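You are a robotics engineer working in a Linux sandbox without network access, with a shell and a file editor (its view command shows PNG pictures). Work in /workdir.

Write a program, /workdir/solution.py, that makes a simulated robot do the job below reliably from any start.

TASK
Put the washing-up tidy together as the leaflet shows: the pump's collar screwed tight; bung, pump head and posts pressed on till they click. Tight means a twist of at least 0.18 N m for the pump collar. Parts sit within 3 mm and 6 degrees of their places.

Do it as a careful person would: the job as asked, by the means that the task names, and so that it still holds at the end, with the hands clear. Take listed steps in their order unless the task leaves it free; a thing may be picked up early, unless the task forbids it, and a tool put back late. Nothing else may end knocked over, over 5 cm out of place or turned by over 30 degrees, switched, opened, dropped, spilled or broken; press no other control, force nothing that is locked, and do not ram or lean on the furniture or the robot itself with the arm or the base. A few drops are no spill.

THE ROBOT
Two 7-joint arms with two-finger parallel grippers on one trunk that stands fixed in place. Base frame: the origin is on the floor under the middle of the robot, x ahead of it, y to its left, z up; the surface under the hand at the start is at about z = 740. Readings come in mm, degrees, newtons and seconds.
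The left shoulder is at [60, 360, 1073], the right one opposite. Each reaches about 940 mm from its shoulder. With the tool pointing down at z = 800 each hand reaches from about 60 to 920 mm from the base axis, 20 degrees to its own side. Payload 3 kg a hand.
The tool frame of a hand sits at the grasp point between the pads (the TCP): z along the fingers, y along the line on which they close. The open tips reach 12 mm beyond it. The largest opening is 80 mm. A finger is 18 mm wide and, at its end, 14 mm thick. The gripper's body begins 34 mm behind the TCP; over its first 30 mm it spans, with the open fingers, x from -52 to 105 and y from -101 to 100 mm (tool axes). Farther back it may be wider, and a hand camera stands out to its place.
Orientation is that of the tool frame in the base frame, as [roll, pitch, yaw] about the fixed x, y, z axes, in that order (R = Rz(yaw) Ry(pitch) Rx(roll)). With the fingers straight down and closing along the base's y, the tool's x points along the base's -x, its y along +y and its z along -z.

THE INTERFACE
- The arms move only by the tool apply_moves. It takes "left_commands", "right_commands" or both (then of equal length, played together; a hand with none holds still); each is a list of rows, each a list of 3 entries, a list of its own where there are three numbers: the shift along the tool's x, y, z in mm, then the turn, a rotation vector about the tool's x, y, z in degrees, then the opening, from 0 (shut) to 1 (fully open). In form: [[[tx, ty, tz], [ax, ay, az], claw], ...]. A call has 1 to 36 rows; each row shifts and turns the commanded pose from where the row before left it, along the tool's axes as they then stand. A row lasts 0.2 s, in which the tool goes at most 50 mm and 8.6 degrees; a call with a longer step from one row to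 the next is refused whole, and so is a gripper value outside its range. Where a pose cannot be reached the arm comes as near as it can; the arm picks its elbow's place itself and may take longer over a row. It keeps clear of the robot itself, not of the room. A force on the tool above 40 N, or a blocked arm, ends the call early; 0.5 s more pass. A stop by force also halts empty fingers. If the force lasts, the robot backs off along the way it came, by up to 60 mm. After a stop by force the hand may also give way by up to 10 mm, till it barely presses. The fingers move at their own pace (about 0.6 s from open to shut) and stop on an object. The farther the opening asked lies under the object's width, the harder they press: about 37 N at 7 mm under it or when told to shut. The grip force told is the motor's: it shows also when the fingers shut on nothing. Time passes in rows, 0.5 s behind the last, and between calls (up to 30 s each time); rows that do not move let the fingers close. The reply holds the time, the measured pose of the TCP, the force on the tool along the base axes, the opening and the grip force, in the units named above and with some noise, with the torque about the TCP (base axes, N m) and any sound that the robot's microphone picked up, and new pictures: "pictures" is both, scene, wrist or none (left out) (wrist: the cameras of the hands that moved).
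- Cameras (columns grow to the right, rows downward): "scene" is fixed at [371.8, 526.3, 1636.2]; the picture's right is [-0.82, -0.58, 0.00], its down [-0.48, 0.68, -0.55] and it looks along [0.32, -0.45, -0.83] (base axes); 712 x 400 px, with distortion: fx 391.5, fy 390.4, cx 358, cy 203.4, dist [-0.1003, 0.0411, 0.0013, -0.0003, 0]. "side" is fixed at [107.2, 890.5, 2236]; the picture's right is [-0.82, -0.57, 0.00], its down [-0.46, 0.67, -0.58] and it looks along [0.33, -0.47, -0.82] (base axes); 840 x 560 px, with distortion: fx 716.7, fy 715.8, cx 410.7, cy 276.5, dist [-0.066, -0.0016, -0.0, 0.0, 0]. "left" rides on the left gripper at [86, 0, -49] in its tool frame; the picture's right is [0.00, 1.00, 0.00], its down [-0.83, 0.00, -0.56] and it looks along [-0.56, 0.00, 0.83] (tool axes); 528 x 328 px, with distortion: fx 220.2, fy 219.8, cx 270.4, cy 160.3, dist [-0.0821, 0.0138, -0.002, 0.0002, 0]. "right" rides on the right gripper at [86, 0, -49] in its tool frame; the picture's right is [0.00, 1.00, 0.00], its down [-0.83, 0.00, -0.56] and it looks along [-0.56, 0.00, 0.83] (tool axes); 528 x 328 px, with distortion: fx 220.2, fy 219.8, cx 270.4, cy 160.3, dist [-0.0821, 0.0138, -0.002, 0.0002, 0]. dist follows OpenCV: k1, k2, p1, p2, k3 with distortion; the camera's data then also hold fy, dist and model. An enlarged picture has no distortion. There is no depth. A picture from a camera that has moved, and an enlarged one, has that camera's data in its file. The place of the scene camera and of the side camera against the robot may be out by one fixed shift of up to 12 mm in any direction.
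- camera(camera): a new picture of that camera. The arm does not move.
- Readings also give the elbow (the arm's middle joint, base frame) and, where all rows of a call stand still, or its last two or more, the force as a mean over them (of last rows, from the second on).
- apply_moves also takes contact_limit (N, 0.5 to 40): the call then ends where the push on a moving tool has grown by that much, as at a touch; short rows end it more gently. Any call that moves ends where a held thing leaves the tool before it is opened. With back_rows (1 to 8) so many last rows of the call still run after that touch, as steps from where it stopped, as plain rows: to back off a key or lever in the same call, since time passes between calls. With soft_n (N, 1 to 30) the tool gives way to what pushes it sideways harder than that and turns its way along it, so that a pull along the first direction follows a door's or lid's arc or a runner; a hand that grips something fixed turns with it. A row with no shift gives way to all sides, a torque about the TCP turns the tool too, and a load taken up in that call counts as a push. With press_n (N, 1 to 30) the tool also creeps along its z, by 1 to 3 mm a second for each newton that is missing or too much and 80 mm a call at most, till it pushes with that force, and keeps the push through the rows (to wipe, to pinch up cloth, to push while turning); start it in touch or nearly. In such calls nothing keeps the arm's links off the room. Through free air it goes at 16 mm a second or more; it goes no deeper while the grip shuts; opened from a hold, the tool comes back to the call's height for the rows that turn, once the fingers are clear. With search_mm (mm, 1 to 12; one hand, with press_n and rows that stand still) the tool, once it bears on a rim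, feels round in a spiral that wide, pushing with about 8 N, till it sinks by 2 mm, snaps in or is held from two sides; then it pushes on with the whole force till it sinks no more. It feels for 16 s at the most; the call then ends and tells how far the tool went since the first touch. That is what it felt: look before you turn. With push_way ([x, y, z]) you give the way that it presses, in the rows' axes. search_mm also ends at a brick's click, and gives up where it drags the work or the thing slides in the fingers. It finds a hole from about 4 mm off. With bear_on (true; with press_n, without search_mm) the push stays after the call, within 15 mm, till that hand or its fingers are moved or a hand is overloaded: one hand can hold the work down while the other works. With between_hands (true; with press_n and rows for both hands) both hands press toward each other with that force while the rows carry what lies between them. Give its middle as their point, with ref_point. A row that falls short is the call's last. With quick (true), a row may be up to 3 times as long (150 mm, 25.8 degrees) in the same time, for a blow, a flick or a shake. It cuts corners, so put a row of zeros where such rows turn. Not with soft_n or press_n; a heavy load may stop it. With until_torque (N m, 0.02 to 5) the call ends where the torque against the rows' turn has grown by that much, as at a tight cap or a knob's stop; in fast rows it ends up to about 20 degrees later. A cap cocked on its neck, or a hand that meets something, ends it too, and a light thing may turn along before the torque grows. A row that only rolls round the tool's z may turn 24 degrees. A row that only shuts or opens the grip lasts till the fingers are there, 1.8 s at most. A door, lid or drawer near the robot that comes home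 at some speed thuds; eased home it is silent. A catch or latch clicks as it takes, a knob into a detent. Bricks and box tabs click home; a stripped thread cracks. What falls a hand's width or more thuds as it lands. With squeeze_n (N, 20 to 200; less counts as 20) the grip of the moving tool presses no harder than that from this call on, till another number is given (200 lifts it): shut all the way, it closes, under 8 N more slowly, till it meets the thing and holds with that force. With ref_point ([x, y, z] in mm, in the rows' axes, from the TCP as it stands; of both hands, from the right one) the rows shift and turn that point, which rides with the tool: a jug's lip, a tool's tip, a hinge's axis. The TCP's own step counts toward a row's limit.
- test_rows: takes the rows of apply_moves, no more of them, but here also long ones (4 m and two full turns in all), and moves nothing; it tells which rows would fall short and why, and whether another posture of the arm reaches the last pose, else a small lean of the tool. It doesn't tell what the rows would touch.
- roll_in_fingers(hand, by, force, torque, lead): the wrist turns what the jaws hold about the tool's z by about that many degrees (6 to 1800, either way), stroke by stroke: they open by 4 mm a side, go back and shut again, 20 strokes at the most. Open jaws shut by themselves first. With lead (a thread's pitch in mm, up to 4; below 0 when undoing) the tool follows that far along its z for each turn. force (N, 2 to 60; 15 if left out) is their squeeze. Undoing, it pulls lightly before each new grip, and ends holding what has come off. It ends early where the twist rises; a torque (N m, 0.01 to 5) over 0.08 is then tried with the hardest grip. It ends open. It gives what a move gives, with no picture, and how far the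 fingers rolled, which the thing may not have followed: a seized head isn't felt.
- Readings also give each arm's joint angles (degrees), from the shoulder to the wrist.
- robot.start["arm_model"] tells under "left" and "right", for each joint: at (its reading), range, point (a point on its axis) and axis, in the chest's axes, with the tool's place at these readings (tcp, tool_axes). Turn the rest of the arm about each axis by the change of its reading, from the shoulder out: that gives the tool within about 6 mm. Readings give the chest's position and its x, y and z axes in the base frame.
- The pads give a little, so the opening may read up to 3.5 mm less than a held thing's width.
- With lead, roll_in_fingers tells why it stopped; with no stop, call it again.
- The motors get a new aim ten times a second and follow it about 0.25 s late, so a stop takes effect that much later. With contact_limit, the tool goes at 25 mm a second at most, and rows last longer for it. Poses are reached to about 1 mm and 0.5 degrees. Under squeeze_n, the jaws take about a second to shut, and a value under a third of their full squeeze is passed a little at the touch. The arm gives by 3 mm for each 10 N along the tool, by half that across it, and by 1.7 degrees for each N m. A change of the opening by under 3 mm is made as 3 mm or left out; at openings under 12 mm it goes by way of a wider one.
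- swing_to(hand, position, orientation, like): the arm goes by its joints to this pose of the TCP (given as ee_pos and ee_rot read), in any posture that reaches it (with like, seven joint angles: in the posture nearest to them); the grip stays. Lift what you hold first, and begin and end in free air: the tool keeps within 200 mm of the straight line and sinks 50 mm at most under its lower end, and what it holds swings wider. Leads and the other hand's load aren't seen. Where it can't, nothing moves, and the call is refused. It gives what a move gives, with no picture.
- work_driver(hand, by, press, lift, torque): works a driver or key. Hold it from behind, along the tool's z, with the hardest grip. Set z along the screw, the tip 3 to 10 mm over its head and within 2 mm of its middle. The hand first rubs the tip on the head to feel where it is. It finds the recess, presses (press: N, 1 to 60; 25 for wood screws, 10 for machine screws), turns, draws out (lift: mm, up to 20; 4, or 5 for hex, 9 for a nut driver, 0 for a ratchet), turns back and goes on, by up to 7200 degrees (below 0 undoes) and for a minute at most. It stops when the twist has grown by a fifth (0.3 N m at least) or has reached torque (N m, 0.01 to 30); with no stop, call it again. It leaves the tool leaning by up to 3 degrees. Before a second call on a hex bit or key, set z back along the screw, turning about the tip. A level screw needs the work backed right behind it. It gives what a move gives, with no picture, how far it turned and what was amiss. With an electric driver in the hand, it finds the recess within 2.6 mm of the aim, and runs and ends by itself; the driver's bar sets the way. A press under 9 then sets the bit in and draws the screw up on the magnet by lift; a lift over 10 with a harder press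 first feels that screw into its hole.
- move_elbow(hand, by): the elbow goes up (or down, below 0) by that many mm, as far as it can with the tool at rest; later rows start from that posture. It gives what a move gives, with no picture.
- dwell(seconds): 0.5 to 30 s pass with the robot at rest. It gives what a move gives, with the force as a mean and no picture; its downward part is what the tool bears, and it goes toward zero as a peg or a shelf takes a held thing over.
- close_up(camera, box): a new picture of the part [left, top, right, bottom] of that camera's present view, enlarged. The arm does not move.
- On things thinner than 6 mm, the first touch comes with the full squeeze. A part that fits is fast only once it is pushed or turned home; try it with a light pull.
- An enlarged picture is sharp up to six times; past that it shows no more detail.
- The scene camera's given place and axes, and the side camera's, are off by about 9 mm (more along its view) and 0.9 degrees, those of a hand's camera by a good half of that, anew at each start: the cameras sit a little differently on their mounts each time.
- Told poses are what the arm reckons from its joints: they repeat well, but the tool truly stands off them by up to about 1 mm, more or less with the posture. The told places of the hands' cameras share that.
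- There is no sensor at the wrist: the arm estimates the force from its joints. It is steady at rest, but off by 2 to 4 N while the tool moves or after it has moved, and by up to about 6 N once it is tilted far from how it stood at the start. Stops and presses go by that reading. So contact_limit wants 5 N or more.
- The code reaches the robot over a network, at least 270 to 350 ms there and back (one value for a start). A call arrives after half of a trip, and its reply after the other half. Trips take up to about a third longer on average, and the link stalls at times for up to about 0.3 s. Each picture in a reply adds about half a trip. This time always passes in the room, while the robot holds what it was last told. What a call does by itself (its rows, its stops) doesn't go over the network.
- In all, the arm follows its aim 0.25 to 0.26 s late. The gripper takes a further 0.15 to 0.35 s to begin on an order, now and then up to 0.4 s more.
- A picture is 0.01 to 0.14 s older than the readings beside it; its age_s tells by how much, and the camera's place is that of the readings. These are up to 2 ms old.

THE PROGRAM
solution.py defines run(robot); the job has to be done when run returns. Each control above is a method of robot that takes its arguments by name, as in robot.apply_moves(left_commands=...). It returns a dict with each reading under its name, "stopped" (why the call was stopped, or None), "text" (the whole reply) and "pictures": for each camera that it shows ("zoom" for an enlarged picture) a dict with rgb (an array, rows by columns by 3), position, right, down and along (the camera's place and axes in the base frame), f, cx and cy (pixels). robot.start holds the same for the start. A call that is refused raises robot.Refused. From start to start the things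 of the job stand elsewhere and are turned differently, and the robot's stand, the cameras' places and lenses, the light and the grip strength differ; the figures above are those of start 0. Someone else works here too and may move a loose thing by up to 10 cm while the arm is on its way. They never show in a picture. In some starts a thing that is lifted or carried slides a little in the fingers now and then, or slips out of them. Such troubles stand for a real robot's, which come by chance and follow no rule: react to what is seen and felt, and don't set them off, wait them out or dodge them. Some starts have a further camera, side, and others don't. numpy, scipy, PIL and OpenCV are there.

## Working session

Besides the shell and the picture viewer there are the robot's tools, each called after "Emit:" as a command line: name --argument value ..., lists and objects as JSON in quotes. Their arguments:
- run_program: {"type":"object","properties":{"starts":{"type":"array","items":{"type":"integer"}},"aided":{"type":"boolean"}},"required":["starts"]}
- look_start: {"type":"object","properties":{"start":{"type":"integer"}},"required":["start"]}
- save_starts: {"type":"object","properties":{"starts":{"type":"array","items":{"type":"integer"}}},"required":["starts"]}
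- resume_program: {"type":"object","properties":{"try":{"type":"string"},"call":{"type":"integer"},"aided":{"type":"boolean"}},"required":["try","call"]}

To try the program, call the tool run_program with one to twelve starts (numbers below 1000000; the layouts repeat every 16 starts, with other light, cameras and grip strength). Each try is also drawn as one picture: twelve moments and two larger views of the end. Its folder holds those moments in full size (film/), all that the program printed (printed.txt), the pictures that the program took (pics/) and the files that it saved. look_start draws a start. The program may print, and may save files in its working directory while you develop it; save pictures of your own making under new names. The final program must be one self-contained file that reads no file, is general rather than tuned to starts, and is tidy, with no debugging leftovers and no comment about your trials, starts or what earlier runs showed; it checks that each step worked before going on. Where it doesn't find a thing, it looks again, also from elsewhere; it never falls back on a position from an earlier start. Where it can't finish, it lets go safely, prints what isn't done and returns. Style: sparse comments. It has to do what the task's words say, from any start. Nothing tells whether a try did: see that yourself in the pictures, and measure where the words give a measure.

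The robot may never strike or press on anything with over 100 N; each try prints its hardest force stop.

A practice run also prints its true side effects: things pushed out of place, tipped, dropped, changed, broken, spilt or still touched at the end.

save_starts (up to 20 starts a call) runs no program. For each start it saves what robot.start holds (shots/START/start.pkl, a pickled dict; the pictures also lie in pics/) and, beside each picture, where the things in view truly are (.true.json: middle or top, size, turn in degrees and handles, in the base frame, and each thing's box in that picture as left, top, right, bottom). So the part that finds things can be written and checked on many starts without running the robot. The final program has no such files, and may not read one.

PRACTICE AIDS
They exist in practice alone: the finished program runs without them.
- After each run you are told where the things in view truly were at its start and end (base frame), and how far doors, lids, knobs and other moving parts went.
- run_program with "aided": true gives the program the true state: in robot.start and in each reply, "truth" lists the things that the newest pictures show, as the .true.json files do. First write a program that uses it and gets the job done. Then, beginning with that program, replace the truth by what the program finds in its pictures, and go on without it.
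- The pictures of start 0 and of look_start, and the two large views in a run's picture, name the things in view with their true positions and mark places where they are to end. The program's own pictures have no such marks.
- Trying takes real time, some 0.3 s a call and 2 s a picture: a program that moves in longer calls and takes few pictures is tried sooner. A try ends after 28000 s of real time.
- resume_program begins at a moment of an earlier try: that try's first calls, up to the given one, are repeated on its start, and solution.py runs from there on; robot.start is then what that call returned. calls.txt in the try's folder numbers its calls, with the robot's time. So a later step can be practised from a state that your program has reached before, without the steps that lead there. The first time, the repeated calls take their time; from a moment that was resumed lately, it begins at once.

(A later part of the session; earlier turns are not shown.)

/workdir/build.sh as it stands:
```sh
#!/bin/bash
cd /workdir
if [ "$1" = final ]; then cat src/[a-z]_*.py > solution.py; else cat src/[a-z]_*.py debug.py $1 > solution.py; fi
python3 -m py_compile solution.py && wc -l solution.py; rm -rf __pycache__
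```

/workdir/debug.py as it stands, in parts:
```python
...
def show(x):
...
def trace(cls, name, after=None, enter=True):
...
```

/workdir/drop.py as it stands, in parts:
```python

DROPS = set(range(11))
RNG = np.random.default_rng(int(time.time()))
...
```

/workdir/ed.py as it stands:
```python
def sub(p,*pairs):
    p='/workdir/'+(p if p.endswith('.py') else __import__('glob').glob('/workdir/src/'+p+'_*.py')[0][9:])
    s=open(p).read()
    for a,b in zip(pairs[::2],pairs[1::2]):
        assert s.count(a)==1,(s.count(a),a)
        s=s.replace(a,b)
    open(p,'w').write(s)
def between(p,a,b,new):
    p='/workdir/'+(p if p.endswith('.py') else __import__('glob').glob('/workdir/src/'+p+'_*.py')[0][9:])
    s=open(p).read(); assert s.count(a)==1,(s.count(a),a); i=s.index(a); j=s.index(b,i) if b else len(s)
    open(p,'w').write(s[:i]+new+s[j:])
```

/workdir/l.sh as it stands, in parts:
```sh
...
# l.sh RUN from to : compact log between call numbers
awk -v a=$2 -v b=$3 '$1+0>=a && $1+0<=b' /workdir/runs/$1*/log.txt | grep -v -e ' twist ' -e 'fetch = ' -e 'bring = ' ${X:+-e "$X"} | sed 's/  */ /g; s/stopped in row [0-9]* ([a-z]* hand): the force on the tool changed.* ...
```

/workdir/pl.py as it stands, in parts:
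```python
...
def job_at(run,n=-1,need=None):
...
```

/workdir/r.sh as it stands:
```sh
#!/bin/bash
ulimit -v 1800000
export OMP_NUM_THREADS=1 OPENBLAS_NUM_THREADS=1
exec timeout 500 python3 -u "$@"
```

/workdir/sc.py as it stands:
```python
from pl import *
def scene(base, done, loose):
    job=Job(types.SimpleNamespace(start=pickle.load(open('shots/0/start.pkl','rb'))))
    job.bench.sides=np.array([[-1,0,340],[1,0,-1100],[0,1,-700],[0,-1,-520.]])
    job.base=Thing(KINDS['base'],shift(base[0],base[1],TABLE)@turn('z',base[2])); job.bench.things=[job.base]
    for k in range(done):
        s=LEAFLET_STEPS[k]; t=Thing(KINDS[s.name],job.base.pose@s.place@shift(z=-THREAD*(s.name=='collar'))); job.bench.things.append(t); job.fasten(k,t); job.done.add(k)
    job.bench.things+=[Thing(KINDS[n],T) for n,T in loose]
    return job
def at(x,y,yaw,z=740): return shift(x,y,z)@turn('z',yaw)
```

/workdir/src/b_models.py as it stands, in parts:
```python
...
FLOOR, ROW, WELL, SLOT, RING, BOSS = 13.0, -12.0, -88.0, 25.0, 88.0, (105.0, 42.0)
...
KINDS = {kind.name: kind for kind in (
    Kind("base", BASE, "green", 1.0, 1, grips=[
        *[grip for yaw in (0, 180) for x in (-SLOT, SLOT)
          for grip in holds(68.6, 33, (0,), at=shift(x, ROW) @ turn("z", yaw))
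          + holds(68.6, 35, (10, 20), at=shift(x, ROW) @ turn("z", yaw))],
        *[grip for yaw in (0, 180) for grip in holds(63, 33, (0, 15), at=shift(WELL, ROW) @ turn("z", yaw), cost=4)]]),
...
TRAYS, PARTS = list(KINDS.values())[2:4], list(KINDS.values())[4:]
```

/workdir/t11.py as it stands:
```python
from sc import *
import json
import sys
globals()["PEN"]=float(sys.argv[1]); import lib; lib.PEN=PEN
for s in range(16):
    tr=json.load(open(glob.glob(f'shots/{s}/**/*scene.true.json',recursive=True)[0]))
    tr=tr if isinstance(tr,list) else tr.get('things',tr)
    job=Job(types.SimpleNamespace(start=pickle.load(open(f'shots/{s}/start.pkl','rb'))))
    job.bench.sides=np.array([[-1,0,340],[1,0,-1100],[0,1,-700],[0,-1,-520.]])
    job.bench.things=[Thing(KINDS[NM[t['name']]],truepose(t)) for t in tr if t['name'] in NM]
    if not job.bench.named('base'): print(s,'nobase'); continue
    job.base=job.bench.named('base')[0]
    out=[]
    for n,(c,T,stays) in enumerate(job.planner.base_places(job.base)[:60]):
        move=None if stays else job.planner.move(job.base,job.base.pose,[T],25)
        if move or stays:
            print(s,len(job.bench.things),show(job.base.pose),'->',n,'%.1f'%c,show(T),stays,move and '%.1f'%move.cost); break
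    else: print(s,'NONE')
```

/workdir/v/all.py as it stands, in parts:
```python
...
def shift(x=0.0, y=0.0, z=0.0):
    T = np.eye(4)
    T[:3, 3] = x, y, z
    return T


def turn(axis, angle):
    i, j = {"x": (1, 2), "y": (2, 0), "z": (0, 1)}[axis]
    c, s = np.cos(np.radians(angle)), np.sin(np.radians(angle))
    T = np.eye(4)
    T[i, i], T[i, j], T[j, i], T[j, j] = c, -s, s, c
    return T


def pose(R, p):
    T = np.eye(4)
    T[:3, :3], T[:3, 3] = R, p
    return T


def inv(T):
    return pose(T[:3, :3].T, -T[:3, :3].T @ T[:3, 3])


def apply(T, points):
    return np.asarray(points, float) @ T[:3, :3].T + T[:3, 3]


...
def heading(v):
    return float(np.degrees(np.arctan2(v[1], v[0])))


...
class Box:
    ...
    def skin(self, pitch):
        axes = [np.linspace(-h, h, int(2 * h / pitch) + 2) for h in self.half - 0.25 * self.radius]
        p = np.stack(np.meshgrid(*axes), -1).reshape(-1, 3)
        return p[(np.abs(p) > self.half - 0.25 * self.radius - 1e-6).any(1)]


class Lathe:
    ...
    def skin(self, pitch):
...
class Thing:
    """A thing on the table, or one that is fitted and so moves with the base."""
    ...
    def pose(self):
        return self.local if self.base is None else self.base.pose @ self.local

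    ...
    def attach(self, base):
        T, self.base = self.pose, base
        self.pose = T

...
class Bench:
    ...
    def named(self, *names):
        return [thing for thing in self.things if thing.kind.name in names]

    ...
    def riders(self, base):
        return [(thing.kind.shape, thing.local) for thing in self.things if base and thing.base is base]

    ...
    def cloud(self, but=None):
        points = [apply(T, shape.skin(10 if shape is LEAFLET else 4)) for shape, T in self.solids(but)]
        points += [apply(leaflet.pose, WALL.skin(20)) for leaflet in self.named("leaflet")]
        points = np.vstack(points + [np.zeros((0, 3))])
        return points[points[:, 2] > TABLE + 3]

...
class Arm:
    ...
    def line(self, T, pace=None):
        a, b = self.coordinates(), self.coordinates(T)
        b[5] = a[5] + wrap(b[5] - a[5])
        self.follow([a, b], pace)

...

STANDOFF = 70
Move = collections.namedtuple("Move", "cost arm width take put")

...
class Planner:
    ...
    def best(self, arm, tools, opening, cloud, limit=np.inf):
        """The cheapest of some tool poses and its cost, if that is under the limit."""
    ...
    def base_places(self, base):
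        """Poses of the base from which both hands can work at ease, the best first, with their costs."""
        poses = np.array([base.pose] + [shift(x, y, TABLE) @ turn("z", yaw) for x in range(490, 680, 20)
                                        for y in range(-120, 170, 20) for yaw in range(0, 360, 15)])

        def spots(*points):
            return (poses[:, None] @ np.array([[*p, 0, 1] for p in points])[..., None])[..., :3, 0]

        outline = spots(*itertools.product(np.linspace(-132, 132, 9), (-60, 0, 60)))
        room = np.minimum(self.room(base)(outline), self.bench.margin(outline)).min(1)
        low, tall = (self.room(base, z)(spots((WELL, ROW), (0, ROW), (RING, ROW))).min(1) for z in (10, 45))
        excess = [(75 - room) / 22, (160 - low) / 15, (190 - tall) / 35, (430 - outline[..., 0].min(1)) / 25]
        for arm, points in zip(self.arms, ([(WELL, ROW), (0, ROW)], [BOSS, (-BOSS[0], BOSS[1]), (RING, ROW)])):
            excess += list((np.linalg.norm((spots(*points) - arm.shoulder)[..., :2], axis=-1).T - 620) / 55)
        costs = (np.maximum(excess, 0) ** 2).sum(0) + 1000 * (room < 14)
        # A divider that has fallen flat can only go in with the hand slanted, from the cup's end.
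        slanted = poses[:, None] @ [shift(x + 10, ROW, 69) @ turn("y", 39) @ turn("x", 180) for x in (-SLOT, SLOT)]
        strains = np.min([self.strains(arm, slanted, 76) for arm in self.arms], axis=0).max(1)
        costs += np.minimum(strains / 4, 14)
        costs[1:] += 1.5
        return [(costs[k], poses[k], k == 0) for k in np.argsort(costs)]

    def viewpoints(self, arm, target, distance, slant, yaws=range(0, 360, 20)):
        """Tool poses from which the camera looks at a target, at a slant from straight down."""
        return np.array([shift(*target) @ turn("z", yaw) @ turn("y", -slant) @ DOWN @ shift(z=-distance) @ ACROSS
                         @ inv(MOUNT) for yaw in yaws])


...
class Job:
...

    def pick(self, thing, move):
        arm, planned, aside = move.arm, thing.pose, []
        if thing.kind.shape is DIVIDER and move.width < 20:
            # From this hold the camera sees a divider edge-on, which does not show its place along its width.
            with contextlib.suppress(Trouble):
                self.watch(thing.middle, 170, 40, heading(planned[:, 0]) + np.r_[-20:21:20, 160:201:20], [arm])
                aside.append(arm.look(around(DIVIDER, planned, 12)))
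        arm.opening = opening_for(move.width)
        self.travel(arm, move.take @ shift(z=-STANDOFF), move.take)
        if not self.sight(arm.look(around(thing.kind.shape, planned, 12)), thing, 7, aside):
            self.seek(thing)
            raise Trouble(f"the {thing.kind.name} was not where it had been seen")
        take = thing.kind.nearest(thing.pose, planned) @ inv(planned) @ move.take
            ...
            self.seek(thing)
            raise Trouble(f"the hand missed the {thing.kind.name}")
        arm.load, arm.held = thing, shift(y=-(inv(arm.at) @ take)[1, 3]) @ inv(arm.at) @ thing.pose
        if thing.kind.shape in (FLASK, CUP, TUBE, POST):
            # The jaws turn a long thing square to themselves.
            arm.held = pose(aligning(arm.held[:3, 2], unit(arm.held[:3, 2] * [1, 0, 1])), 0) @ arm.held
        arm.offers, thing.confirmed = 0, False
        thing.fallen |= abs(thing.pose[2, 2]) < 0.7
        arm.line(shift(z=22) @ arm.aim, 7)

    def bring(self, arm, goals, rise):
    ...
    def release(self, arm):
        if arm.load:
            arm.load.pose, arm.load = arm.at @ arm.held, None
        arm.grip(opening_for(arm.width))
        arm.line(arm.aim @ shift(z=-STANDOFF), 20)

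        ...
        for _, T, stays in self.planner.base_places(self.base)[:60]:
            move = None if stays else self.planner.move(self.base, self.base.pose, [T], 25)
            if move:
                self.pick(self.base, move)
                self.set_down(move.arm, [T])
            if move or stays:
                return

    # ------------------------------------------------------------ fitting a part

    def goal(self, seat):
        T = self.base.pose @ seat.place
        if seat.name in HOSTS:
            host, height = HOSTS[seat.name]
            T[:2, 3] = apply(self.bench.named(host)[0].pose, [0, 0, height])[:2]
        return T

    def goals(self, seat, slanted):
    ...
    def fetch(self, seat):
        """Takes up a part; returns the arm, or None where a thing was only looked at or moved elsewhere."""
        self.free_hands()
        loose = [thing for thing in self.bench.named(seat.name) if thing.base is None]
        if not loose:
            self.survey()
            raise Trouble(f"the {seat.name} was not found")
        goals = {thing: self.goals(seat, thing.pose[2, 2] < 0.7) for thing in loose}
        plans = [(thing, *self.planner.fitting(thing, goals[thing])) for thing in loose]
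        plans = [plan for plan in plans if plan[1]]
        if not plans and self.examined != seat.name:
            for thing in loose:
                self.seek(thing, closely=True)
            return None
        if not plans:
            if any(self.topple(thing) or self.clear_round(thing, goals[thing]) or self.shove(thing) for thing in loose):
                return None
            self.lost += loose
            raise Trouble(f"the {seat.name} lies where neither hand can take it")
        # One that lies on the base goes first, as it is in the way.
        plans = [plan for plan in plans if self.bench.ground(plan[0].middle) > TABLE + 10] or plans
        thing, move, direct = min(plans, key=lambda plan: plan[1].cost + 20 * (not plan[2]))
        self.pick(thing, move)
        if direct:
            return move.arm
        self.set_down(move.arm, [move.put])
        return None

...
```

```bash
cd /workdir && cat debug.py | head -130; grep -n "DROPPED\|base" runs/055_start228/log.txt | head -20 | cut -c1-220
```

```text
# ---- development hooks
import pickle, time, traceback
np.set_printoptions(suppress=True, precision=1, linewidth=220)
LOG = open("log.txt", "w", buffering=1)
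NM={'tidy base':'base','square soap flask':'flask','pump tube':'tube','sponge divider':'divider','brush holder':'cup','bamboo bar':'bar','pump collar':'collar','pump head':'head','drain bung':'bung','rail post':'post','pump insert':'pump tray','rail insert':'rail tray','tidy leaflet':'leaflet'}
D = dict(n=0, depth=0, truth=[], clock=0, views=0, job=None)
def log(*a): print("%4d %4.0f %s" % (D["n"], D["clock"], "  " * D["depth"]) + " ".join(str(x) for x in a), file=LOG)
def show(x):
    if isinstance(x, np.ndarray) and x.shape == (4, 4): return "<%.1f %.1f %.1f t%.1f y%.1f>" % (*x[:3, 3], min(angle(x[:3, 2], UP), angle(x[:3, 2], -UP)), heading(x[:, 0]))
    if isinstance(x, Thing): return x.kind.name + show(x.pose)
    if isinstance(x, (Arm, Kind, Seat)): return x.name
    if isinstance(x, Move): return "Move(%.1f %s w%.0f %s -> %s)" % (x.cost, x.arm.name, x.width, show(x.take), show(x.put))
    if isinstance(x, View): return "v%d" % x.n
    if isinstance(x, (float, np.floating)): return "%.2f" % x
    if isinstance(x, (tuple, list)): return "(" + " ".join(show(y) for y in x[:4]) + ")"
    if isinstance(x, np.ndarray): return str(x) if x.size < 7 else "arr"
    return str(x) if isinstance(x, (int, str, bool, np.bool_, type(None))) else "."
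def err(kind, T):
    m = apply(T, kind.shape.middle); c = [np.array(t["centre"]) - m for t in D["truth"] if NM.get(t["name"]) == kind.name]
    ts = [t for t in D["truth"] if NM.get(t["name"]) == kind.name]
    if not c: return ""
    k = int(np.argmin(np.linalg.norm(c, axis=1)))
    return "truth-est %s tilt %s dyaw %.1f" % (c[k], ts[k]["tilt"], wrap(ts[k]["yaw"] - heading(T[:, 0]), 360 / kind.fold))
class Spy:
    def __init__(s, robot): s.r, s.start, s.Refused = robot, robot.start, robot.Refused
    def __getattr__(s, name):
        def call(**kw):
            r = getattr(s.r, name)(**kw); D["n"] += 1; D["clock"] = r.get("clock", D["clock"])
            if r.get("truth"): D["truth"] = r["truth"]
            h = "left" if "left_commands" in kw or kw.get("hand") == "left" else "right"
            if name == "swing_to": log("swing", D.get("j" + h), r[h + "_joint angles"])
            if "left_elbow" in r:
                for a in ("left", "right"): D["j" + a] = r[a + "_joint angles"]
            if name == "test_rows":
                if "every row" not in r["text"]: log("test_rows", r["text"][:300].replace("\n", " "))
            elif name == "apply_moves" and D.get("screw") and r[h + "_gripper_force"] > 5: log("twist", r[h + "_wrist_torque"][2], r[h + "_ee_rot"][2], r[h + "_force"])
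            elif name != "close_up" and (r.get("stopped") or r.get("heard") or "contact_limit" in kw or name != "apply_moves"):
                log("~", name[:5], kw.get("contact_limit", ""), np.array(r[h + "_ee_pos"]), "F", r[h + "_force"], "T", r[h + "_wrist_torque"][2], "w", r[h + "_grip_width"], r.get("heard") or "", r.get("fingers rolled") or "", (r.get("stopped") or "")[:70])
            return r
        return call
def trace(cls, name, after=None, enter=True):
    f = getattr(cls, name)
    def g(self, *a, **k):
        t0 = time.process_time()
        if name in ("screw", "height"): D["screw"] = name == "screw"
        if enter: log(name, *[show(x) for x in a])
        D["depth"] += 1
        try: r = f(self, *a, **k)
        finally: D["depth"] -= 1
        dt = time.process_time() - t0
        if r is not None or after or not enter: log(name, "=", show(r), after(self, r, *a) if after else "", "[%.0fs]" % dt if dt > 2 else "")
        return r
    setattr(cls, name, g)
def draw(view, items, tag):
    im = cv2.resize(view.rgb[:, :, ::-1], None, fx=1.5, fy=1.5, interpolation=cv2.INTER_CUBIC)
    for sh, T in items:
        _, uv, _ = view.outline(sh, T, [i for i in items if i[1] is not T], 700)
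        for u in np.round((uv + .5) * 1.5 - .5).astype(int): im[u[1], u[0]] = (255, 0, 255)
    im = im[::-1, ::-1].copy(); cv2.putText(im, "v%d %s" % (view.n, tag), (3, 14), 0, .5, (0, 255, 255), 1)
    cv2.imwrite("v%03d.png" % view.n, im)
_vinit = View.__init__
def vinit(self, picture, lens, screens):
    _vinit(self, picture, lens, screens); D["views"] += 1; self.n = D["views"]; D["view"] = self
    job = D["job"]; arm = [a for a in job.arms if a.lens is lens][0]
    pickle.dump(dict(jpg=cv2.imencode(".png", self.rgb)[1], pic={k: v for k, v in picture.items() if k != "rgb"}, hand=arm.name, offset=lens.offset, wood=lens.wood, at=arm.at, width=arm.width,
                     load=arm.load and arm.load.kind.name, held=arm.held, things=[(t.kind.name, t.pose) for t in job.bench.things], truth=D["truth"]), VIEWS); VIEWS.flush()
VIEWS = open("views.pkl", "wb")
View.__init__ = vinit
def after_sight(job, r, view, thing, *a): draw(view, job.bench.solids(), "sight " + thing.kind.name); return show(thing) + " " + err(thing.kind, thing.pose)
def after_inspect(job, r, arm, *a):
    draw(r, job.bench.solids(), "held")
    return "%s held %s m %.2f %s" % (show(arm.load), unstep(inv(D["held"]) @ arm.held), r.match(arm.load.kind.shape, arm.load.pose, job.bench.solids(arm.load))[0], err(arm.load.kind, arm.load.pose))
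def after_height(job, r, index): thing = job.fitted[index]; draw(D["view"], job.bench.solids(), "height"); return show(thing) + " m %.2f " % D["view"].match(thing.kind.shape, thing.pose, job.bench.solids(thing))[0] + err(thing.kind, thing.pose)
def after_pick(job, r, thing, move): D["held"] = move.arm.held; return "w %.1f j %s" % (move.arm.width, np.round(move.arm.joints).astype(int))
def after_survey(job, r):
    return "\n" + "\n".join("            " + show(t) for t in job.bench.things) + "\n            " + " ".join(str(a.lens.offset) for a in job.arms)
trace(Job, "sight", after_sight, False); trace(Job, "inspect", after_inspect, False); trace(Job, "height", after_height, False); trace(Job, "pick", after_pick); trace(Job, "survey", after_survey)
for n in "shove clear_round topple fell_in straighten fetch seek set_down insert press poke_home screw fit_part centre_base calibrate bring secure".split(): trace(Job, n)
trace(Job, "recalibrate", lambda job, r: " ".join(str(np.round(a.lens.offset, 2).tolist()) for a in job.arms) + err(job.base.kind, job.base.pose))
trace(Planner, "fitting", None, False); trace(Bench, "search", lambda b, r, scan, kind, *a: kind.name, False)
_refit = Bench.refit
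def refit(self, views, kind, T, reach, but=None, *a, **k):
    r = _refit(self, views, kind, T, reach, but, *a, **k)
    if not k: log("refit", kind.name, "%.2f/%.2f" % r[1:], "moved", unstep(inv(T) @ r[0]))
    return r
Bench.refit = refit
_tinit = Trouble.__init__
def tinit(self, text): Exception.__init__(self, text); log("TROUBLE", text)
Trouble.__init__ = tinit
def run(robot):
    D["job"] = job = Job(Spy(robot))
    try: job.run()
    except Exception: log(traceback.format_exc()); raise
    finally: log("cpu %.0f" % time.process_time())
2:  38   30   search = (0.97 <607.9 208.0 740.0 t0.0 y52.5>) base [11s]
22:            base<605.3 200.7 740.0 t0.0 y52.4>
38:  58   74 centre_base
39:  58   74   pick base<605.3 200.7 740.0 t0.0 y52.4> Move(0.9 left w69 <599.5 173.6 775.0 t10.0 y52.4> -> <550.0 140.0 740.0 t0.0 y-165.0>)
40:  63  115       refit base 0.85/0.71 moved [-0.1 -0.5  0.   0.   0.  -0. ]
41:  63  115     sight = True base<605.6 200.3 740.0 t0.0 y52.4> truth-est [-0.6 -0.3 -0.5] tilt 0 dyaw -0.4 
48:  76  141     inspect = v32 base<549.7 139.8 771.9 t0.1 y-165.1> held [ 0.  -0.2  0.3 -0.   0.1  0. ] m 0.78 truth-est [1.3 0.2 0.6] tilt 0 dyaw 0.1 
50:  81  150       refit base 0.83/0.70 moved [-0.7  0.   0.3  0.1  0.  -0.1]
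51:  81  150     sight = True base<550.1 139.9 740.0 t0.0 y-165.2> truth-est [ 0.9  0.1 -0.5] tilt 0 dyaw 0.2 
54: 119  201   TROUBLE the cameras do not agree on the base
55: 119  201 seek base<550.1 139.9 740.0 t0.0 y-165.2>
56: 127  219   search = (1.05 <549.9 76.2 740.0 t0.0 y-177.0>) base [3s]
92: 202  348       refit base 0.69/0.73 moved [ 0.7  1.   0.   0.   0.  -0.1]
93: 202  348     sight = True base<547.9 74.6 740.0 t0.0 y-177.5> truth-est [ 0.1  0.4 -0.5] tilt 0 dyaw 0.5 
123: 235  409       refit base 0.74/0.72 moved [-0.9 -1.2  0.   0.   0.  -0.2]
124: 235  409     sight = True base<548.7 75.8 740.0 t0.0 y-177.7> truth-est [ 0.3 -0.8 -0.5] tilt 0 dyaw 0.7 
239: 396  782       DROPPED divider <593.1 -0.1 855.4 t14.4 y-137.3>
260: 421  838       refit base 0.77/0.71 moved [-0.6 -0.8  0.   0.   0.   0.1]
261: 421  838     sight = True base<549.2 76.6 740.0 t0.0 y-177.6> truth-est [-0.2 -1.6 -0.5] tilt 0 dyaw 0.6 
343: 540 1094         search = (1.01 <549.4 76.3 740.0 t0.0 y-177.7>) base [9s]
```

```bash
cd /workdir && cat > e5.py <<'E'
from ed import *
sub('f','''STANDOFF = 70
''','''STANDOFF, AWKWARD = 70, 16
''','''        # A divider that has fallen flat can only go in with the hand slanted, from the cup's end.
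        slanted = poses[:, None] @ [shift(x + 10, ROW, 69) @ turn("y", 39) @ turn("x", 180) for x in (-SLOT, SLOT)]
        strains = np.min([self.strains(arm, slanted, 76) for arm in self.arms], axis=0).max(1)
        costs += np.minimum(strains / 4, 14)
        costs[1:] += 1.5
        return [(costs[k], poses[k], k == 0) for k in np.argsort(costs)]
''','''        strains = self.slanted(poses)
        costs += np.where(strains < AWKWARD - 2, strains / 4, 14)
        costs[1:] += 1.5
        return [(costs[k], poses[k], k == 0) for k in np.argsort(costs)]

    def slanted(self, poses):
        """For poses of the base, the strain of putting in a divider that lay flat: slanted, from the cup's end."""
        tools = poses[..., None, :, :] @ [shift(x + 10, ROW, 69) @ turn("y", 39) @ turn("x", 180) for x in (-SLOT, SLOT)]
        return np.min([self.strains(arm, tools, 76) for arm in self.arms], axis=0).max(-1)

    def slide(self, base):
        """A move that slides the base along the table to where a slanted hand can work on it, or None."""
        room, outline = self.room(base), base.kind.shape.skin(14)
        least, poses = min(room(apply(base.pose, outline)).min() - 3, 20), [T for _, T, _ in self.base_places(base)]
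        takes = base.pose @ np.array([grip for grip, width, _ in base.kind.grips if width > 65])
        takes = [(arm, self.best(arm, takes, 80, self.bench.cloud())[1]) for arm in self.arms]
        for T in np.array(poses)[self.slanted(np.array(poses)) < AWKWARD - 2][:600]:
            way, yaw = (T - base.pose)[:3, 3], heading((inv(base.pose) @ T)[:, 0])
            steps = [shift(*f * way) @ base.pose @ turn("z", f * yaw) for f in np.linspace(1, 0.1, 10)]
            if abs(yaw) < 110 and all(room(apply(P, outline)).min() > least for P in steps):
                for arm, take in (one for one in takes if one[1] is not None):
                    tools = np.array(steps) @ inv(base.pose) @ take
                    if all(self.best(arm, P[None], 80, self.bench.cloud(base), 25)[1] is not None for P in tools):
                        return Move(0, arm, 68.6, take, T)
        return None
''')
sub('g','''    def pick(self, thing, move):
''','''    def grasp(self, thing, move):
''','''        arm.line(shift(z=22) @ arm.aim, 7)
''','''
    def pick(self, thing, move):
        self.grasp(thing, move)
        move.arm.line(shift(z=22) @ move.arm.aim, 7)
''','''    # ------------------------------------------------------------ fitting a part
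''','''    def slide_base(self):
        """Slides the base, with what stands in it, if a slanted hand cannot work on it; returns whether it did."""
        move = self.planner.slanted(self.base.pose) > AWKWARD and self.planner.slide(self.base)
        if move:
            self.grasp(self.base, move)
            self.lost.append(self.base)
            try:
                move.arm.line(shift(z=0.5) @ move.put @ inv(self.base.pose) @ move.arm.aim, 6)
            finally:
                self.release(move.arm)
        return bool(move)

    # ------------------------------------------------------------ fitting a part
''','''        goals = {thing: self.goals(seat, thing.pose[2, 2] < 0.7) for thing in loose}
''','''        if seat.name == "divider" and all(thing.pose[2, 2] < 0.7 for thing in loose) and self.slide_base():
            return None
        goals = {thing: self.goals(seat, thing.pose[2, 2] < 0.7) for thing in loose}
''')
E
python3 e5.py; awk 'length>120' src/*.py; ./r.sh t11.py 0
cat > t14.py <<'E'
from sc import *
for run,n in (('055_start228',6),('055_start236',6),('055_start228',5)):
    job=job_at(run)
    if n==5: job.bench.things.remove([t for t in job.bench.named('divider') if t.pose[2,2]>.9][0])
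    for t in job.bench.things:
        if t.kind in PARTS and t.pose[2,2]>.9 and (np.abs(apply(inv(job.base.pose),t.pose[:3,3])[:2])<[120,50]).all(): t.attach(job.base)
    print([show(t) for t in job.bench.things],len(job.bench.riders(job.base)))
    t=time.time(); print(job.planner.slanted(job.base.pose)); m=job.planner.slide(job.base); print(m and (m.arm.name,show(m.take),show(inv(job.base.pose)@m.take),show(m.put),job.planner.slanted(m.put)),time.time()-t)
E
./r.sh t14.py; grep -n "by force\|force on the tool above\|40 N\|stopped in row.*over" runs/055_start226/log.txt | head -3 | cut -c1-250; grep -n -B12 "does not go" runs/055_start229/log.txt | cut -c1-180 | head -40
```

```text
        tools = poses[..., None, :, :] @ [shift(x + 10, ROW, 69) @ turn("y", 39) @ turn("x", 180) for x in (-SLOT, SLOT)]
0 13 <735.0 61.0 739.5 t0.0 y-176.0> -> 0 8.8 <490.0 -100.0 740.0 t0.0 y-90.0> False 1.8
1 14 <710.0 35.0 739.5 t0.0 y81.0> -> 0 7.6 <550.0 40.0 740.0 t0.0 y-30.0> False 3.1
2 15 <660.0 104.0 739.5 t0.0 y144.0> -> 0 14.4 <490.0 160.0 740.0 t0.0 y-75.0> False 6.0
3 14 <700.0 2.0 739.5 t0.0 y-131.0> -> 0 2.7 <550.0 -40.0 740.0 t0.0 y-60.0> False 0.7
4 14 <605.0 201.0 739.5 t0.0 y52.0> -> 0 18.1 <590.0 160.0 740.0 t0.0 y180.0> False 0.9
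5 14 <734.0 73.0 739.5 t0.0 y-82.0> -> 0 18.1 <590.0 160.0 740.0 t0.0 y180.0> False 2.6
6 13 <658.0 206.0 739.5 t0.0 y52.0> -> 0 11.1 <490.0 140.0 740.0 t0.0 y90.0> False 0.8
7 15 <656.0 95.0 739.5 t0.0 y14.0> -> 0 7.6 <530.0 80.0 740.0 t0.0 y-60.0> False 0.8
8 14 <596.0 -48.0 739.5 t0.0 y-3.0> -> 0 5.7 <490.0 20.0 740.0 t0.0 y90.0> False 0.7
9 15 <664.0 116.0 739.5 t0.0 y-97.0> -> 0 17.9 <590.0 160.0 740.0 t0.0 y180.0> False 2.6
10 14 <706.0 94.0 739.5 t0.0 y-35.0> -> 0 15.2 <590.0 140.0 740.0 t0.0 y180.0> False 2.5
11 14 <685.0 154.0 739.5 t0.0 y147.0> -> 0 9.4 <490.0 100.0 740.0 t0.0 y90.0> False 0.7
12 14 <679.0 161.0 739.5 t0.0 y97.0> -> 0 18.1 <530.0 120.0 740.0 t0.0 y0.0> False 2.2
13 14 <722.0 75.0 739.5 t0.0 y97.0> -> 0 8.2 <490.0 100.0 740.0 t0.0 y90.0> False 0.9
14 14 <623.0 -3.0 739.5 t0.0 y0.0> -> 0 6.4 <550.0 -20.0 740.0 t0.0 y0.0> False 0.7
15 15 <596.0 146.0 739.5 t0.0 y-71.0> -> 0 10.4 <490.0 120.0 740.0 t0.0 y90.0> False 4.7
['base<549.4 76.3 740.0 t0.0 y-177.7>', 'bung<549.2 88.2 753.5 t0.0 y-177.7>', 'flask<636.7 92.2 753.0 t0.1 y-87.4>', 'tube<637.6 92.8 767.0 t0.2 y-177.6>', 'collar<637.1 91.5 838.0 t0.1 y-87.6>', 'head<637.0 92.5 873.0 t0.0 y-177.0>', 'divider<574.1 89.4 753.0 t2.4 y2.3>', 'leaflet<932.7 -18.2 740.0 t0.0 y-91.6>', 'pump tray<644.6 502.6 740.0 t0.0 y-88.4>', 'rail tray<622.9 -172.4 740.0 t0.0 y-82.5>', 'cup<689.3 -104.0 745.0 t0.0 y7.5>', 'post<720.6 -190.5 745.0 t0.0 y7.5>', 'post<727.9 -244.7 745.0 t0.0 y-82.5>', 'bar<533.4 -111.3 748.0 t1.5 y4.4>'] 6
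inf
('left', '<523.9 87.3 775.0 t10.0 y-177.7>', '<25.0 -12.0 35.0 t10.0 y-0.0>', '<490.0 140.0 740.0 t0.0 y90.0>', np.float64(7.82914047115656)) 0.8330438137054443
['base<573.0 98.6 740.0 t0.0 y-165.3>', 'leaflet<982.2 -1.4 740.0 t0.0 y-91.4>', 'pump tray<710.2 501.8 740.0 t0.0 y-93.6>', 'rail tray<677.9 -167.2 740.0 t0.0 y-94.5>', 'flask<655.4 132.4 753.0 t0.0 y14.0>', 'cup<820.4 59.3 740.0 t0.0 y7.5>', 'tube<654.5 132.4 767.0 t0.1 y-75.1>', 'collar<654.5 133.1 838.0 t0.1 y-30.2>', 'head<654.7 132.6 873.0 t0.0 y-164.7>', 'bung<570.0 110.3 753.5 t0.0 y-165.3>', 'post<770.2 -201.7 745.0 t0.0 y7.5>', 'post<765.5 -256.4 745.0 t0.0 y7.5>', 'bar<465.7 300.3 740.1 t0.3 y-120.1>', 'divider<594.2 116.5 753.0 t0.9 y14.8>', 'divider<419.3 -330.5 741.9 t85.9 y-0.5>'] 6
20.272317498281932
('left', '<545.8 103.8 775.0 t10.0 y-165.3>', '<25.0 -12.0 35.0 t10.0 y-0.0>', '<590.0 140.0 740.0 t0.0 y90.0>', np.float64(5.187822705628349)) 0.758702278137207
['base<549.4 76.3 740.0 t0.0 y-177.7>', 'bung<549.2 88.2 753.5 t0.0 y-177.7>', 'flask<636.7 92.2 753.0 t0.1 y-87.4>', 'tube<637.6 92.8 767.0 t0.2 y-177.6>', 'collar<637.1 91.5 838.0 t0.1 y-87.6>', 'head<637.0 92.5 873.0 t0.0 y-177.0>', 'leaflet<932.7 -18.2 740.0 t0.0 y-91.6>', 'pump tray<644.6 502.6 740.0 t0.0 y-88.4>', 'rail tray<622.9 -172.4 740.0 t0.0 y-82.5>', 'cup<689.3 -104.0 745.0 t0.0 y7.5>', 'post<720.6 -190.5 745.0 t0.0 y7.5>', 'post<727.9 -244.7 745.0 t0.0 y-82.5>', 'bar<533.4 -111.3 748.0 t1.5 y4.4>'] 5
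inf
('left', '<523.9 87.3 775.0 t10.0 y-177.7>', '<25.0 -12.0 35.0 t10.0 y-0.0>', '<490.0 140.0 740.0 t0.0 y90.0>', np.float64(7.82914047115656)) 0.66300368309021
125- 248  389     ~ apply 11 [678.2 170.9 871. ] F [0.2, 0.3, -1.7] T -0.13 w 26.4   stopped in row 5 (left hand): the force on the tool changed by as much
126- 255  397     ~ apply 11 [675.9 171.9 872.4] F [-0.5, 2.3, -2.8] T -0.19 w 26.4   stopped in row 4 (left hand): the force on the tool changed by as much
127- 262  406     ~ apply 11 [678.1 168.4 872.9] F [-0.9, 2.2, -1.5] T -0.19 w 26.4   stopped in row 5 (left hand): the force on the tool changed by as much
128- 269  415     ~ apply 11 [677.5 173.7 870.3] F [0.6, 1.1, 0.2] T -0.04 w 26.4   stopped in row 5 (left hand): the force on the tool changed by as much
129- 276  424     ~ apply 11 [677.9 168.6 872.8] F [0.0, 2.4, 0.1] T -0.16 w 26.4   stopped in row 4 (left hand): the force on the tool changed by as much
130- 283  432     ~ apply 11 [676.2 167.9 872.9] F [-1.0, 1.8, -1.5] T -0.08 w 26.4   stopped in row 3 (left hand): the force on the tool changed by as much
131- 290  442     ~ apply 11 [678.  173.7 870.4] F [-0.4, 1.5, -1.3] T -0.1 w 26.4   stopped in row 5 (left hand): the force on the tool changed by as much
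132- 297  450     ~ apply 11 [676.6 173.5 870.4] F [1.8, 2.6, -1.4] T -0.08 w 26.4   stopped in row 5 (left hand): the force on the tool changed by as much
133- 304  459     ~ apply 11 [677.5 167.1 872.8] F [0.6, 2.4, -1.6] T -0.16 w 26.4   stopped in row 5 (left hand): the force on the tool changed by as much
134- 311  468     ~ apply 11 [677.3 174.  870.3] F [-0.9, 2.0, -1.2] T -0.07 w 26.4   stopped in row 4 (left hand): the force on the tool changed by as much
135- 318  477     ~ apply 11 [678.9 171.3 873. ] F [-1.2, 0.9, 0.3] T 0.09 w 26.4   stopped in row 4 (left hand): the force on the tool changed by as much
136- 325  486     ~ apply 11 [676.1 169.9 872.3] F [0.6, 0.6, -1.0] T -0.18 w 26.4   stopped in row 5 (left hand): the force on the tool changed by as much
137: 326  488     TROUBLE the flask does not go into its place
```

```bash
cd /workdir && cat > e6.py <<'E'
from ed import *
between('f','    def slanted(self, poses):','    def viewpoints','''    def slanted(self, poses):
        """For poses of the base, the strain of putting in a divider that lay flat: slanted, from the cup's end."""
        tools = [shift(x + 10, ROW, 69) @ turn("y", 39) @ turn("x", 180) for x in (-SLOT, SLOT)]
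        return np.min([self.strains(arm, poses[..., None, :, :] @ tools, 76) for arm in self.arms], axis=0).max(-1)

    def slide(self, base):
        """A move that slides the base along the table to where a slanted hand can work on it, or None."""
        room, outline, rest = self.room(base), base.kind.shape.skin(14), self.bench.cloud(base)
        least = min(room(apply(base.pose, outline)).min() - 3, 20)
        takes = base.pose @ np.array([grip for grip, width, _ in base.kind.grips if width > 65])
        takes = [(arm, self.best(arm, takes, 80, self.bench.cloud())[1]) for arm in self.arms]
        costs, poses, _ = map(np.array, zip(*self.base_places(base)))
        yaws = np.array([heading((inv(base.pose) @ T)[:, 0]) for T in poses])
        costs += abs(yaws) / 10 + 2000 * ((abs(yaws) > 110) | (self.slanted(poses) > AWKWARD - 2))
        for k in np.argsort(costs)[:np.count_nonzero(costs < 1000)]:
            way = (poses[k] - base.pose)[:3, 3]
            steps = np.array([shift(*f * way) @ base.pose @ turn("z", f * yaws[k]) for f in np.linspace(1, 0.1, 10)])
            if all(room(apply(T, outline)).min() > least for T in steps):
                for arm, take in (one for one in takes if one[1] is not None):
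                    if all(self.best(arm, T[None] @ inv(base.pose) @ take, 80, rest)[0] < 25 for T in steps):
                        return Move(costs[k], arm, 68.6, take, poses[k])
        return None

''')
sub('t14.py',"    for t in job.bench.things:\n","    if '228' in run: job.bench.things.append(Thing(KINDS['divider'],[T for k,T in job_at(run,-4).bench.things and [(t.kind.name,t.pose) for t in job_at(run,-3).bench.things] if k=='divider'][-1]))\n    for t in job.bench.things:\n")
E
python3 e6.py; awk 'length>120' src/*.py; ./r.sh t14.py | cut -c1-900; grep -n -B6 -A4 "was stopped\|the force on the tool exc\|overload\|went over\|above" runs/055_start226/log.txt | cut -c1-220 | head -30; grep -o "stopped in row [0-9]* ([a-z]* hand): .\{25\}" runs/055_start226/log.txt | sed 's/row [0-9]*//' | sort | uniq -c
```

```text
['base<549.4 76.3 740.0 t0.0 y-177.7>', 'bung<549.2 88.2 753.5 t0.0 y-177.7>', 'flask<636.7 92.2 753.0 t0.1 y-87.4>', 'tube<637.6 92.8 767.0 t0.2 y-177.6>', 'collar<637.1 91.5 838.0 t0.1 y-87.6>', 'head<637.0 92.5 873.0 t0.0 y-177.0>', 'divider<574.1 89.4 753.0 t2.4 y2.3>', 'leaflet<932.7 -18.2 740.0 t0.0 y-91.6>', 'pump tray<644.6 502.6 740.0 t0.0 y-88.4>', 'rail tray<622.9 -172.4 740.0 t0.0 y-82.5>', 'cup<689.3 -104.0 745.0 t0.0 y7.5>', 'post<720.6 -190.5 745.0 t0.0 y7.5>', 'post<727.9 -244.7 745.0 t0.0 y-82.5>', 'bar<533.4 -111.3 748.0 t1.5 y4.4>', 'divider<602.3 -27.0 742.0 t67.7 y93.5>'] 6
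inf
('left', '<523.9 87.3 775.0 t10.0 y-177.7>', '<25.0 -12.0 35.0 t10.0 y-0.0>', '<590.0 160.0 740.0 t0.0 y180.0>', np.float64(12.470597625767637)) 0.7947554588317871
['base<573.0 98.6 740.0 t0.0 y-165.3>', 'leaflet<982.2 -1.4 740.0 t0.0 y-91.4>', 'pump tray<710.2 501.8 740.0 t0.0 y-93.6>', 'rail tray<677.9 -167.2 740.0 t0.0 y-94.5>', 'flask<655.4 132.4 753.0 t0.0 y14.0>', 'cup<820.4 59.3 740.0 t0.0 y7.5>', 'tube<654.5 132.4 767.0 t0.1 y-75.1>', 'collar<654.5 133.1 838.0 t0.1 y-30.2>', 'head<654.7 132.6 873.0 t0.0 y-164.7>', 'bung<570.0 110.3 753.5 t0.0 y-165.3>', 'post<770.2 -201.7 745.0 t0.0 y7.5>', 'post<765.5 -256.4 745.0 t0.0 y7.5>', 'bar<465.7 300.3 740.1 t0.3 y-120.1>', 'divider<594.2 116.5 753.0 t0.9 y14.8>', 'divider<419.3 -330.5 741.9 t85.9 y-0.5>'] 6
20.272317498281932
('left', '<545.8 103.8 775.0 t10.0 y-165.3>', '<25.0 -12.0 35.0 t10.0 y-0.0>', '<630.0 160.0 740.0 t0.0 y-150.0>', np.float64(10.893943515080801)) 0.7650015354156494
['base<549.4 76.3 740.0 t0.0 y-177.7>', 'bung<549.2 88.2 753.5 t0.0 y-177.7>', 'flask<636.7 92.2 753.0 t0.1 y-87.4>', 'tube<637.6 92.8 767.0 t0.2 y-177.6>', 'collar<637.1 91.5 838.0 t0.1 y-87.6>', 'head<637.0 92.5 873.0 t0.0 y-177.0>', 'leaflet<932.7 -18.2 740.0 t0.0 y-91.6>', 'pump tray<644.6 502.6 740.0 t0.0 y-88.4>', 'rail tray<622.9 -172.4 740.0 t0.0 y-82.5>', 'cup<689.3 -104.0 745.0 t0.0 y7.5>', 'post<720.6 -190.5 745.0 t0.0 y7.5>', 'post<727.9 -244.7 745.0 t0.0 y-82.5>', 'bar<533.4 -111.3 748.0 t1.5 y4.4>', 'divider<602.3 -27.0 742.0 t67.7 y93.5>'] 5
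inf
('left', '<523.9 87.3 775.0 t10.0 y-177.7>', '<25.0 -12.0 35.0 t10.0 y-0.0>', '<590.0 160.0 740.0 t0.0 y180.0>', np.float64(12.470597625767637)) 0.6287534236907959
     16 stopped in  (left hand): the force on the tool cha
      1 stopped in  (left hand): the force on the tool pas
      1 stopped in  (right hand): the force on the tool cha
      1 stopped in  (right hand): the held thing left the t
```

```bash
cd /workdir && grep -n -B8 -A4 "the force on the tool pas" runs/055_start226/log.txt | cut -c1-220; sed 's/DROPS = set(range(11))/DROPS = {5, 6}/' drop.py > drop7.py; cat >> drop7.py <<'E'
_centre = Job.centre_base
def centre(self):
    self.planner.slanted = lambda poses: np.where(poses[:, 0, 0] < -0.9, 0, 99.) + 99 * (poses[:, 0, 3] > 560)
    try: return _centre(self)
    finally: del self.planner.slanted
Job.centre_base = centre
trace(Job, "slide_base"); trace(Job, "grasp", after_pick)
E
./build.sh drop7.py
```

```text
405- 569 1127 fit_part 9
406- 569 1127   fetch post
407- 569 1127     fitting = (Move(16.7 left w34 <602.3 189.1 757.4 t40.1 y-135.4> -> <690.0 143.5 746.5 t90.0 y180.0>) False)  
408- 569 1127     pick post<594.9 64.3 746.7 t89.9 y176.6> Move(16.7 left w34 <602.3 189.1 757.4 t40.1 y-135.4> -> <690.0 143.5 746.5 t90.0 y180.0>)
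409- 574 1139         refit post 0.70/0.65 moved [ 4.8 -0.  -0.4  0.   0.  -0. ]
410- 574 1139       sight = True post<590.1 64.1 746.7 t89.9 y176.6> truth-est [0.1 0.5 0.5] tilt 90 dyaw -0.6 
411- 576 1144       ~ apply 9 [610.5 201.7 779. ] F [-1.5, 0.0, 2.4] T 0.04 w 48.0   
412- 581 1150       ~ apply 9 [597.6 188.  757.1] F [-1.3, 0.2, 2.6] T 0.15 w 48.0   
413: 582 1152       ~ apply  [602.1 188.1 767.9] F [-3.6, -0.1, 5.9] T 0.14 w 0.0   stopped in row 1 (left hand): the force on the tool passed its limit a
414- 584 1155       seek post<590.1 64.1 746.7 t89.9 y176.6>
415- 590 1167         search = (0.84 <624.6 224.6 746.4 t89.6 y-11.3>) post [9s]
416- 590 1167       TROUBLE the hand missed the post
417- 590 1167 fit_part 9
2392 solution.py
```

Emit:
run_program --starts '[230,236,242]' --aided true

```text
start 230: the program ran to its end; ended at 1363 s after 685 calls; force stops 0; side effects: none; picture: runs/056_start230/film.png
truly, at the start (base frame, mm): tidy base middle [658.0, 206.0, 758.0], turned 52.0 degrees; square soap flask middle [918.0, 289.0, 788.0], turned -100.0 degrees; pump tube middle [799.0, 471.0, 809.0], turned -80.0 degrees; sponge divider middle [654.0, -160.0, 777.0], turned -81.0 degrees; sponge divider middle [667.0, -239.0, 777.0], turned -81.0 degrees; brush holder middle [703.0, -98.0, 784.0], turned -167.0 degrees; bamboo bar middle [579.0, -212.0, 758.0], turned -81.0 degrees; pump collar middle [715.0, 550.0, 754.0], turned -157.0 degrees; pump head middle [665.0, 492.0, 759.0], turned -80.0 degrees; drain bung middle [727.0, 459.0, 754.0], turned -12.0 degrees; rail post middle [774.0, -211.0, 827.0], turned -81.0 degrees; rail post middle [783.0, -265.0, 827.0], turned -81.0 degrees; rail insert middle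 [675.0, -197.0, 749.0], turned -81.0 degrees; pump insert middle [716.0, 507.0, 785.0], turned -80.0 degrees
truly, at the end (base frame, mm): tidy base middle [610.0, 160.0, 758.0], turned 165.0 degrees; square soap flask middle [697.0, 148.0, 801.0], turned 164.0 degrees; pump tube middle [698.0, 148.0, 827.0], turned -92.0 degrees; sponge divider middle [589.0, 178.0, 785.0], turned 165.0 degrees; sponge divider middle [637.0, 165.0, 785.0], turned -15.0 degrees; brush holder middle [527.0, 194.0, 792.0], turned 110.0 degrees; bamboo bar middle [598.0, 119.0, 908.0], turned -15.0 degrees; pump collar middle [697.0, 148.0, 847.0], turned 77.0 degrees; pump head middle [701.0, 161.0, 887.0], turned 165.0 degrees; drain bung middle [613.0, 171.0, 767.0], turned 75.0 degrees; rail post middle [497.0, 147.0, 836.0], turned 30.0 degrees; rail post middle [700.0, 92.0, 836.0], turned -90.0 degrees; pump insert middle [716.0, 507.0, 785.0], turned -80.0 degrees
Trying again: the base slipped out of the fingers
Trying again: the divider slipped out of the fingers
Trying again: the divider was not where it had been seen
Trying again: the divider slipped out of the fingers
The tidy is assembled.

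start 236: the program ran to its end; ended at 1477 s after 762 calls; force stops 0; side effects: none; picture: runs/056_start236/film.png
truly, at the start (base frame, mm): tidy base middle [679.0, 161.0, 758.0], turned 97.0 degrees; square soap flask middle [527.0, 308.0, 788.0], turned -23.0 degrees; pump tube middle [780.0, 448.0, 809.0], turned -93.0 degrees; sponge divider middle [665.0, -122.0, 777.0], turned -95.0 degrees; sponge divider middle [658.0, -202.0, 777.0], turned -95.0 degrees; brush holder middle [818.0, 61.0, 779.0], turned 2.0 degrees; bamboo bar middle [580.0, -156.0, 758.0], turned -95.0 degrees; pump collar middle [695.0, 557.0, 754.0], turned 14.0 degrees; pump head middle [651.0, 452.0, 759.0], turned -91.0 degrees; drain bung middle [717.0, 480.0, 754.0], turned -60.0 degrees; rail post middle [769.0, -201.0, 827.0], turned -95.0 degrees; rail post middle [764.0, -255.0, 827.0], turned -95.0 degrees; rail insert middle [676.0, -163.0, 749.0], turned -95.0 degrees; tidy leaflet middle [968.0, 0.0, 873.0], turned -91.0 degrees
truly, at the end (base frame, mm): tidy base middle [588.0, 159.0, 758.0], turned 180.0 degrees; square soap flask middle [676.0, 170.0, 801.0], turned 89.0 degrees; pump tube middle [676.0, 170.0, 827.0], turned -180.0 degrees; sponge divider middle [563.0, 170.0, 785.0], turned 0.0 degrees; sponge divider middle [614.0, 170.0, 785.0], turned 0.0 degrees; brush holder middle [500.0, 171.0, 792.0], turned -95.0 degrees; bamboo bar middle [588.0, 116.0, 908.0], turned 0.0 degrees; pump collar middle [676.0, 170.0, 847.0], turned -110.0 degrees; pump head middle [676.0, 182.0, 887.0], turned 180.0 degrees; drain bung middle [588.0, 171.0, 767.0], turned 62.0 degrees; rail post middle [483.0, 117.0, 836.0], turned 22.0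 degrees; rail post middle [693.0, 116.0, 836.0], turned -130.0 degrees; pump insert middle [708.0, 502.0, 785.0], turned -93.0 degrees
Trying again: the divider slipped out of the fingers
Trying again: the hand missed the divider
Trying again: the divider slipped out of the fingers
Trying again: the hand missed the post
Trying again: the post was not where it had been seen
Trying again: the bar was not where it had been seen
The tidy is assembled.

start 242: the program ran to its end; ended at 1308 s after 645 calls; force stops 0; side effects: none; picture: runs/056_start242/film.png
truly, at the start (base frame, mm): tidy base middle [660.0, 104.0, 758.0], turned 144.0 degrees; square soap flask middle [666.0, 293.0, 788.0], turned -114.0 degrees; pump tube middle [725.0, 450.0, 809.0], turned -90.0 degrees; sponge divider middle [637.0, -155.0, 777.0], turned -98.0 degrees; sponge divider middle [627.0, -234.0, 777.0], turned -98.0 degrees; brush holder middle [729.0, -147.0, 784.0], turned -98.0 degrees; bamboo bar middle [551.0, -184.0, 758.0], turned -98.0 degrees; pump collar middle [684.0, 501.0, 754.0], turned 117.0 degrees; pump head middle [611.0, 483.0, 759.0], turned -95.0 degrees; drain bung middle [628.0, 454.0, 754.0], turned 19.0 degrees; rail post middle [737.0, -239.0, 827.0], turned -98.0 degrees; rail post middle [730.0, -293.0, 827.0], turned -98.0 degrees; rail insert middle [647.0, -197.0, 749.0], turned -98.0 degrees; pump insert middle [650.0, 500.0, 785.0], turned -90.0 degrees; tidy leaflet middle [921.0, 20.0, 873.0], turned -91.0 degrees
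truly, at the end (base frame, mm): tidy base middle [590.0, 140.0, 758.0], turned -180.0 degrees; square soap flask middle [677.0, 152.0, 801.0], turned -91.0 degrees; pump tube middle [677.0, 152.0, 827.0], turned -52.0 degrees; sponge divider middle [565.0, 153.0, 785.0], turned -180.0 degrees; sponge divider middle [615.0, 152.0, 785.0], turned 0.0 degrees; brush holder middle [501.0, 152.0, 792.0], turned 30.0 degrees; bamboo bar middle [590.0, 99.0, 908.0], turned -180.0 degrees; pump collar middle [677.0, 152.0, 847.0], turned 129.0 degrees; pump head middle [677.0, 165.0, 887.0], turned -179.0 degrees; drain bung middle [590.0, 152.0, 767.0], turned 104.0 degrees; rail post middle [485.0, 98.0, 836.0], turned -16.0 degrees; rail post middle [695.0, 98.0, 836.0], turned -60.0 degrees; pump insert middle [653.0, 501.0, 785.0], turned -90.0 degrees
Trying again: the bung was not where it had been seen
Trying again: the divider slipped out of the fingers
Trying again: the divider slipped out of the fingers
Trying again: the divider was not where it had been seen
The tidy is assembled.
```

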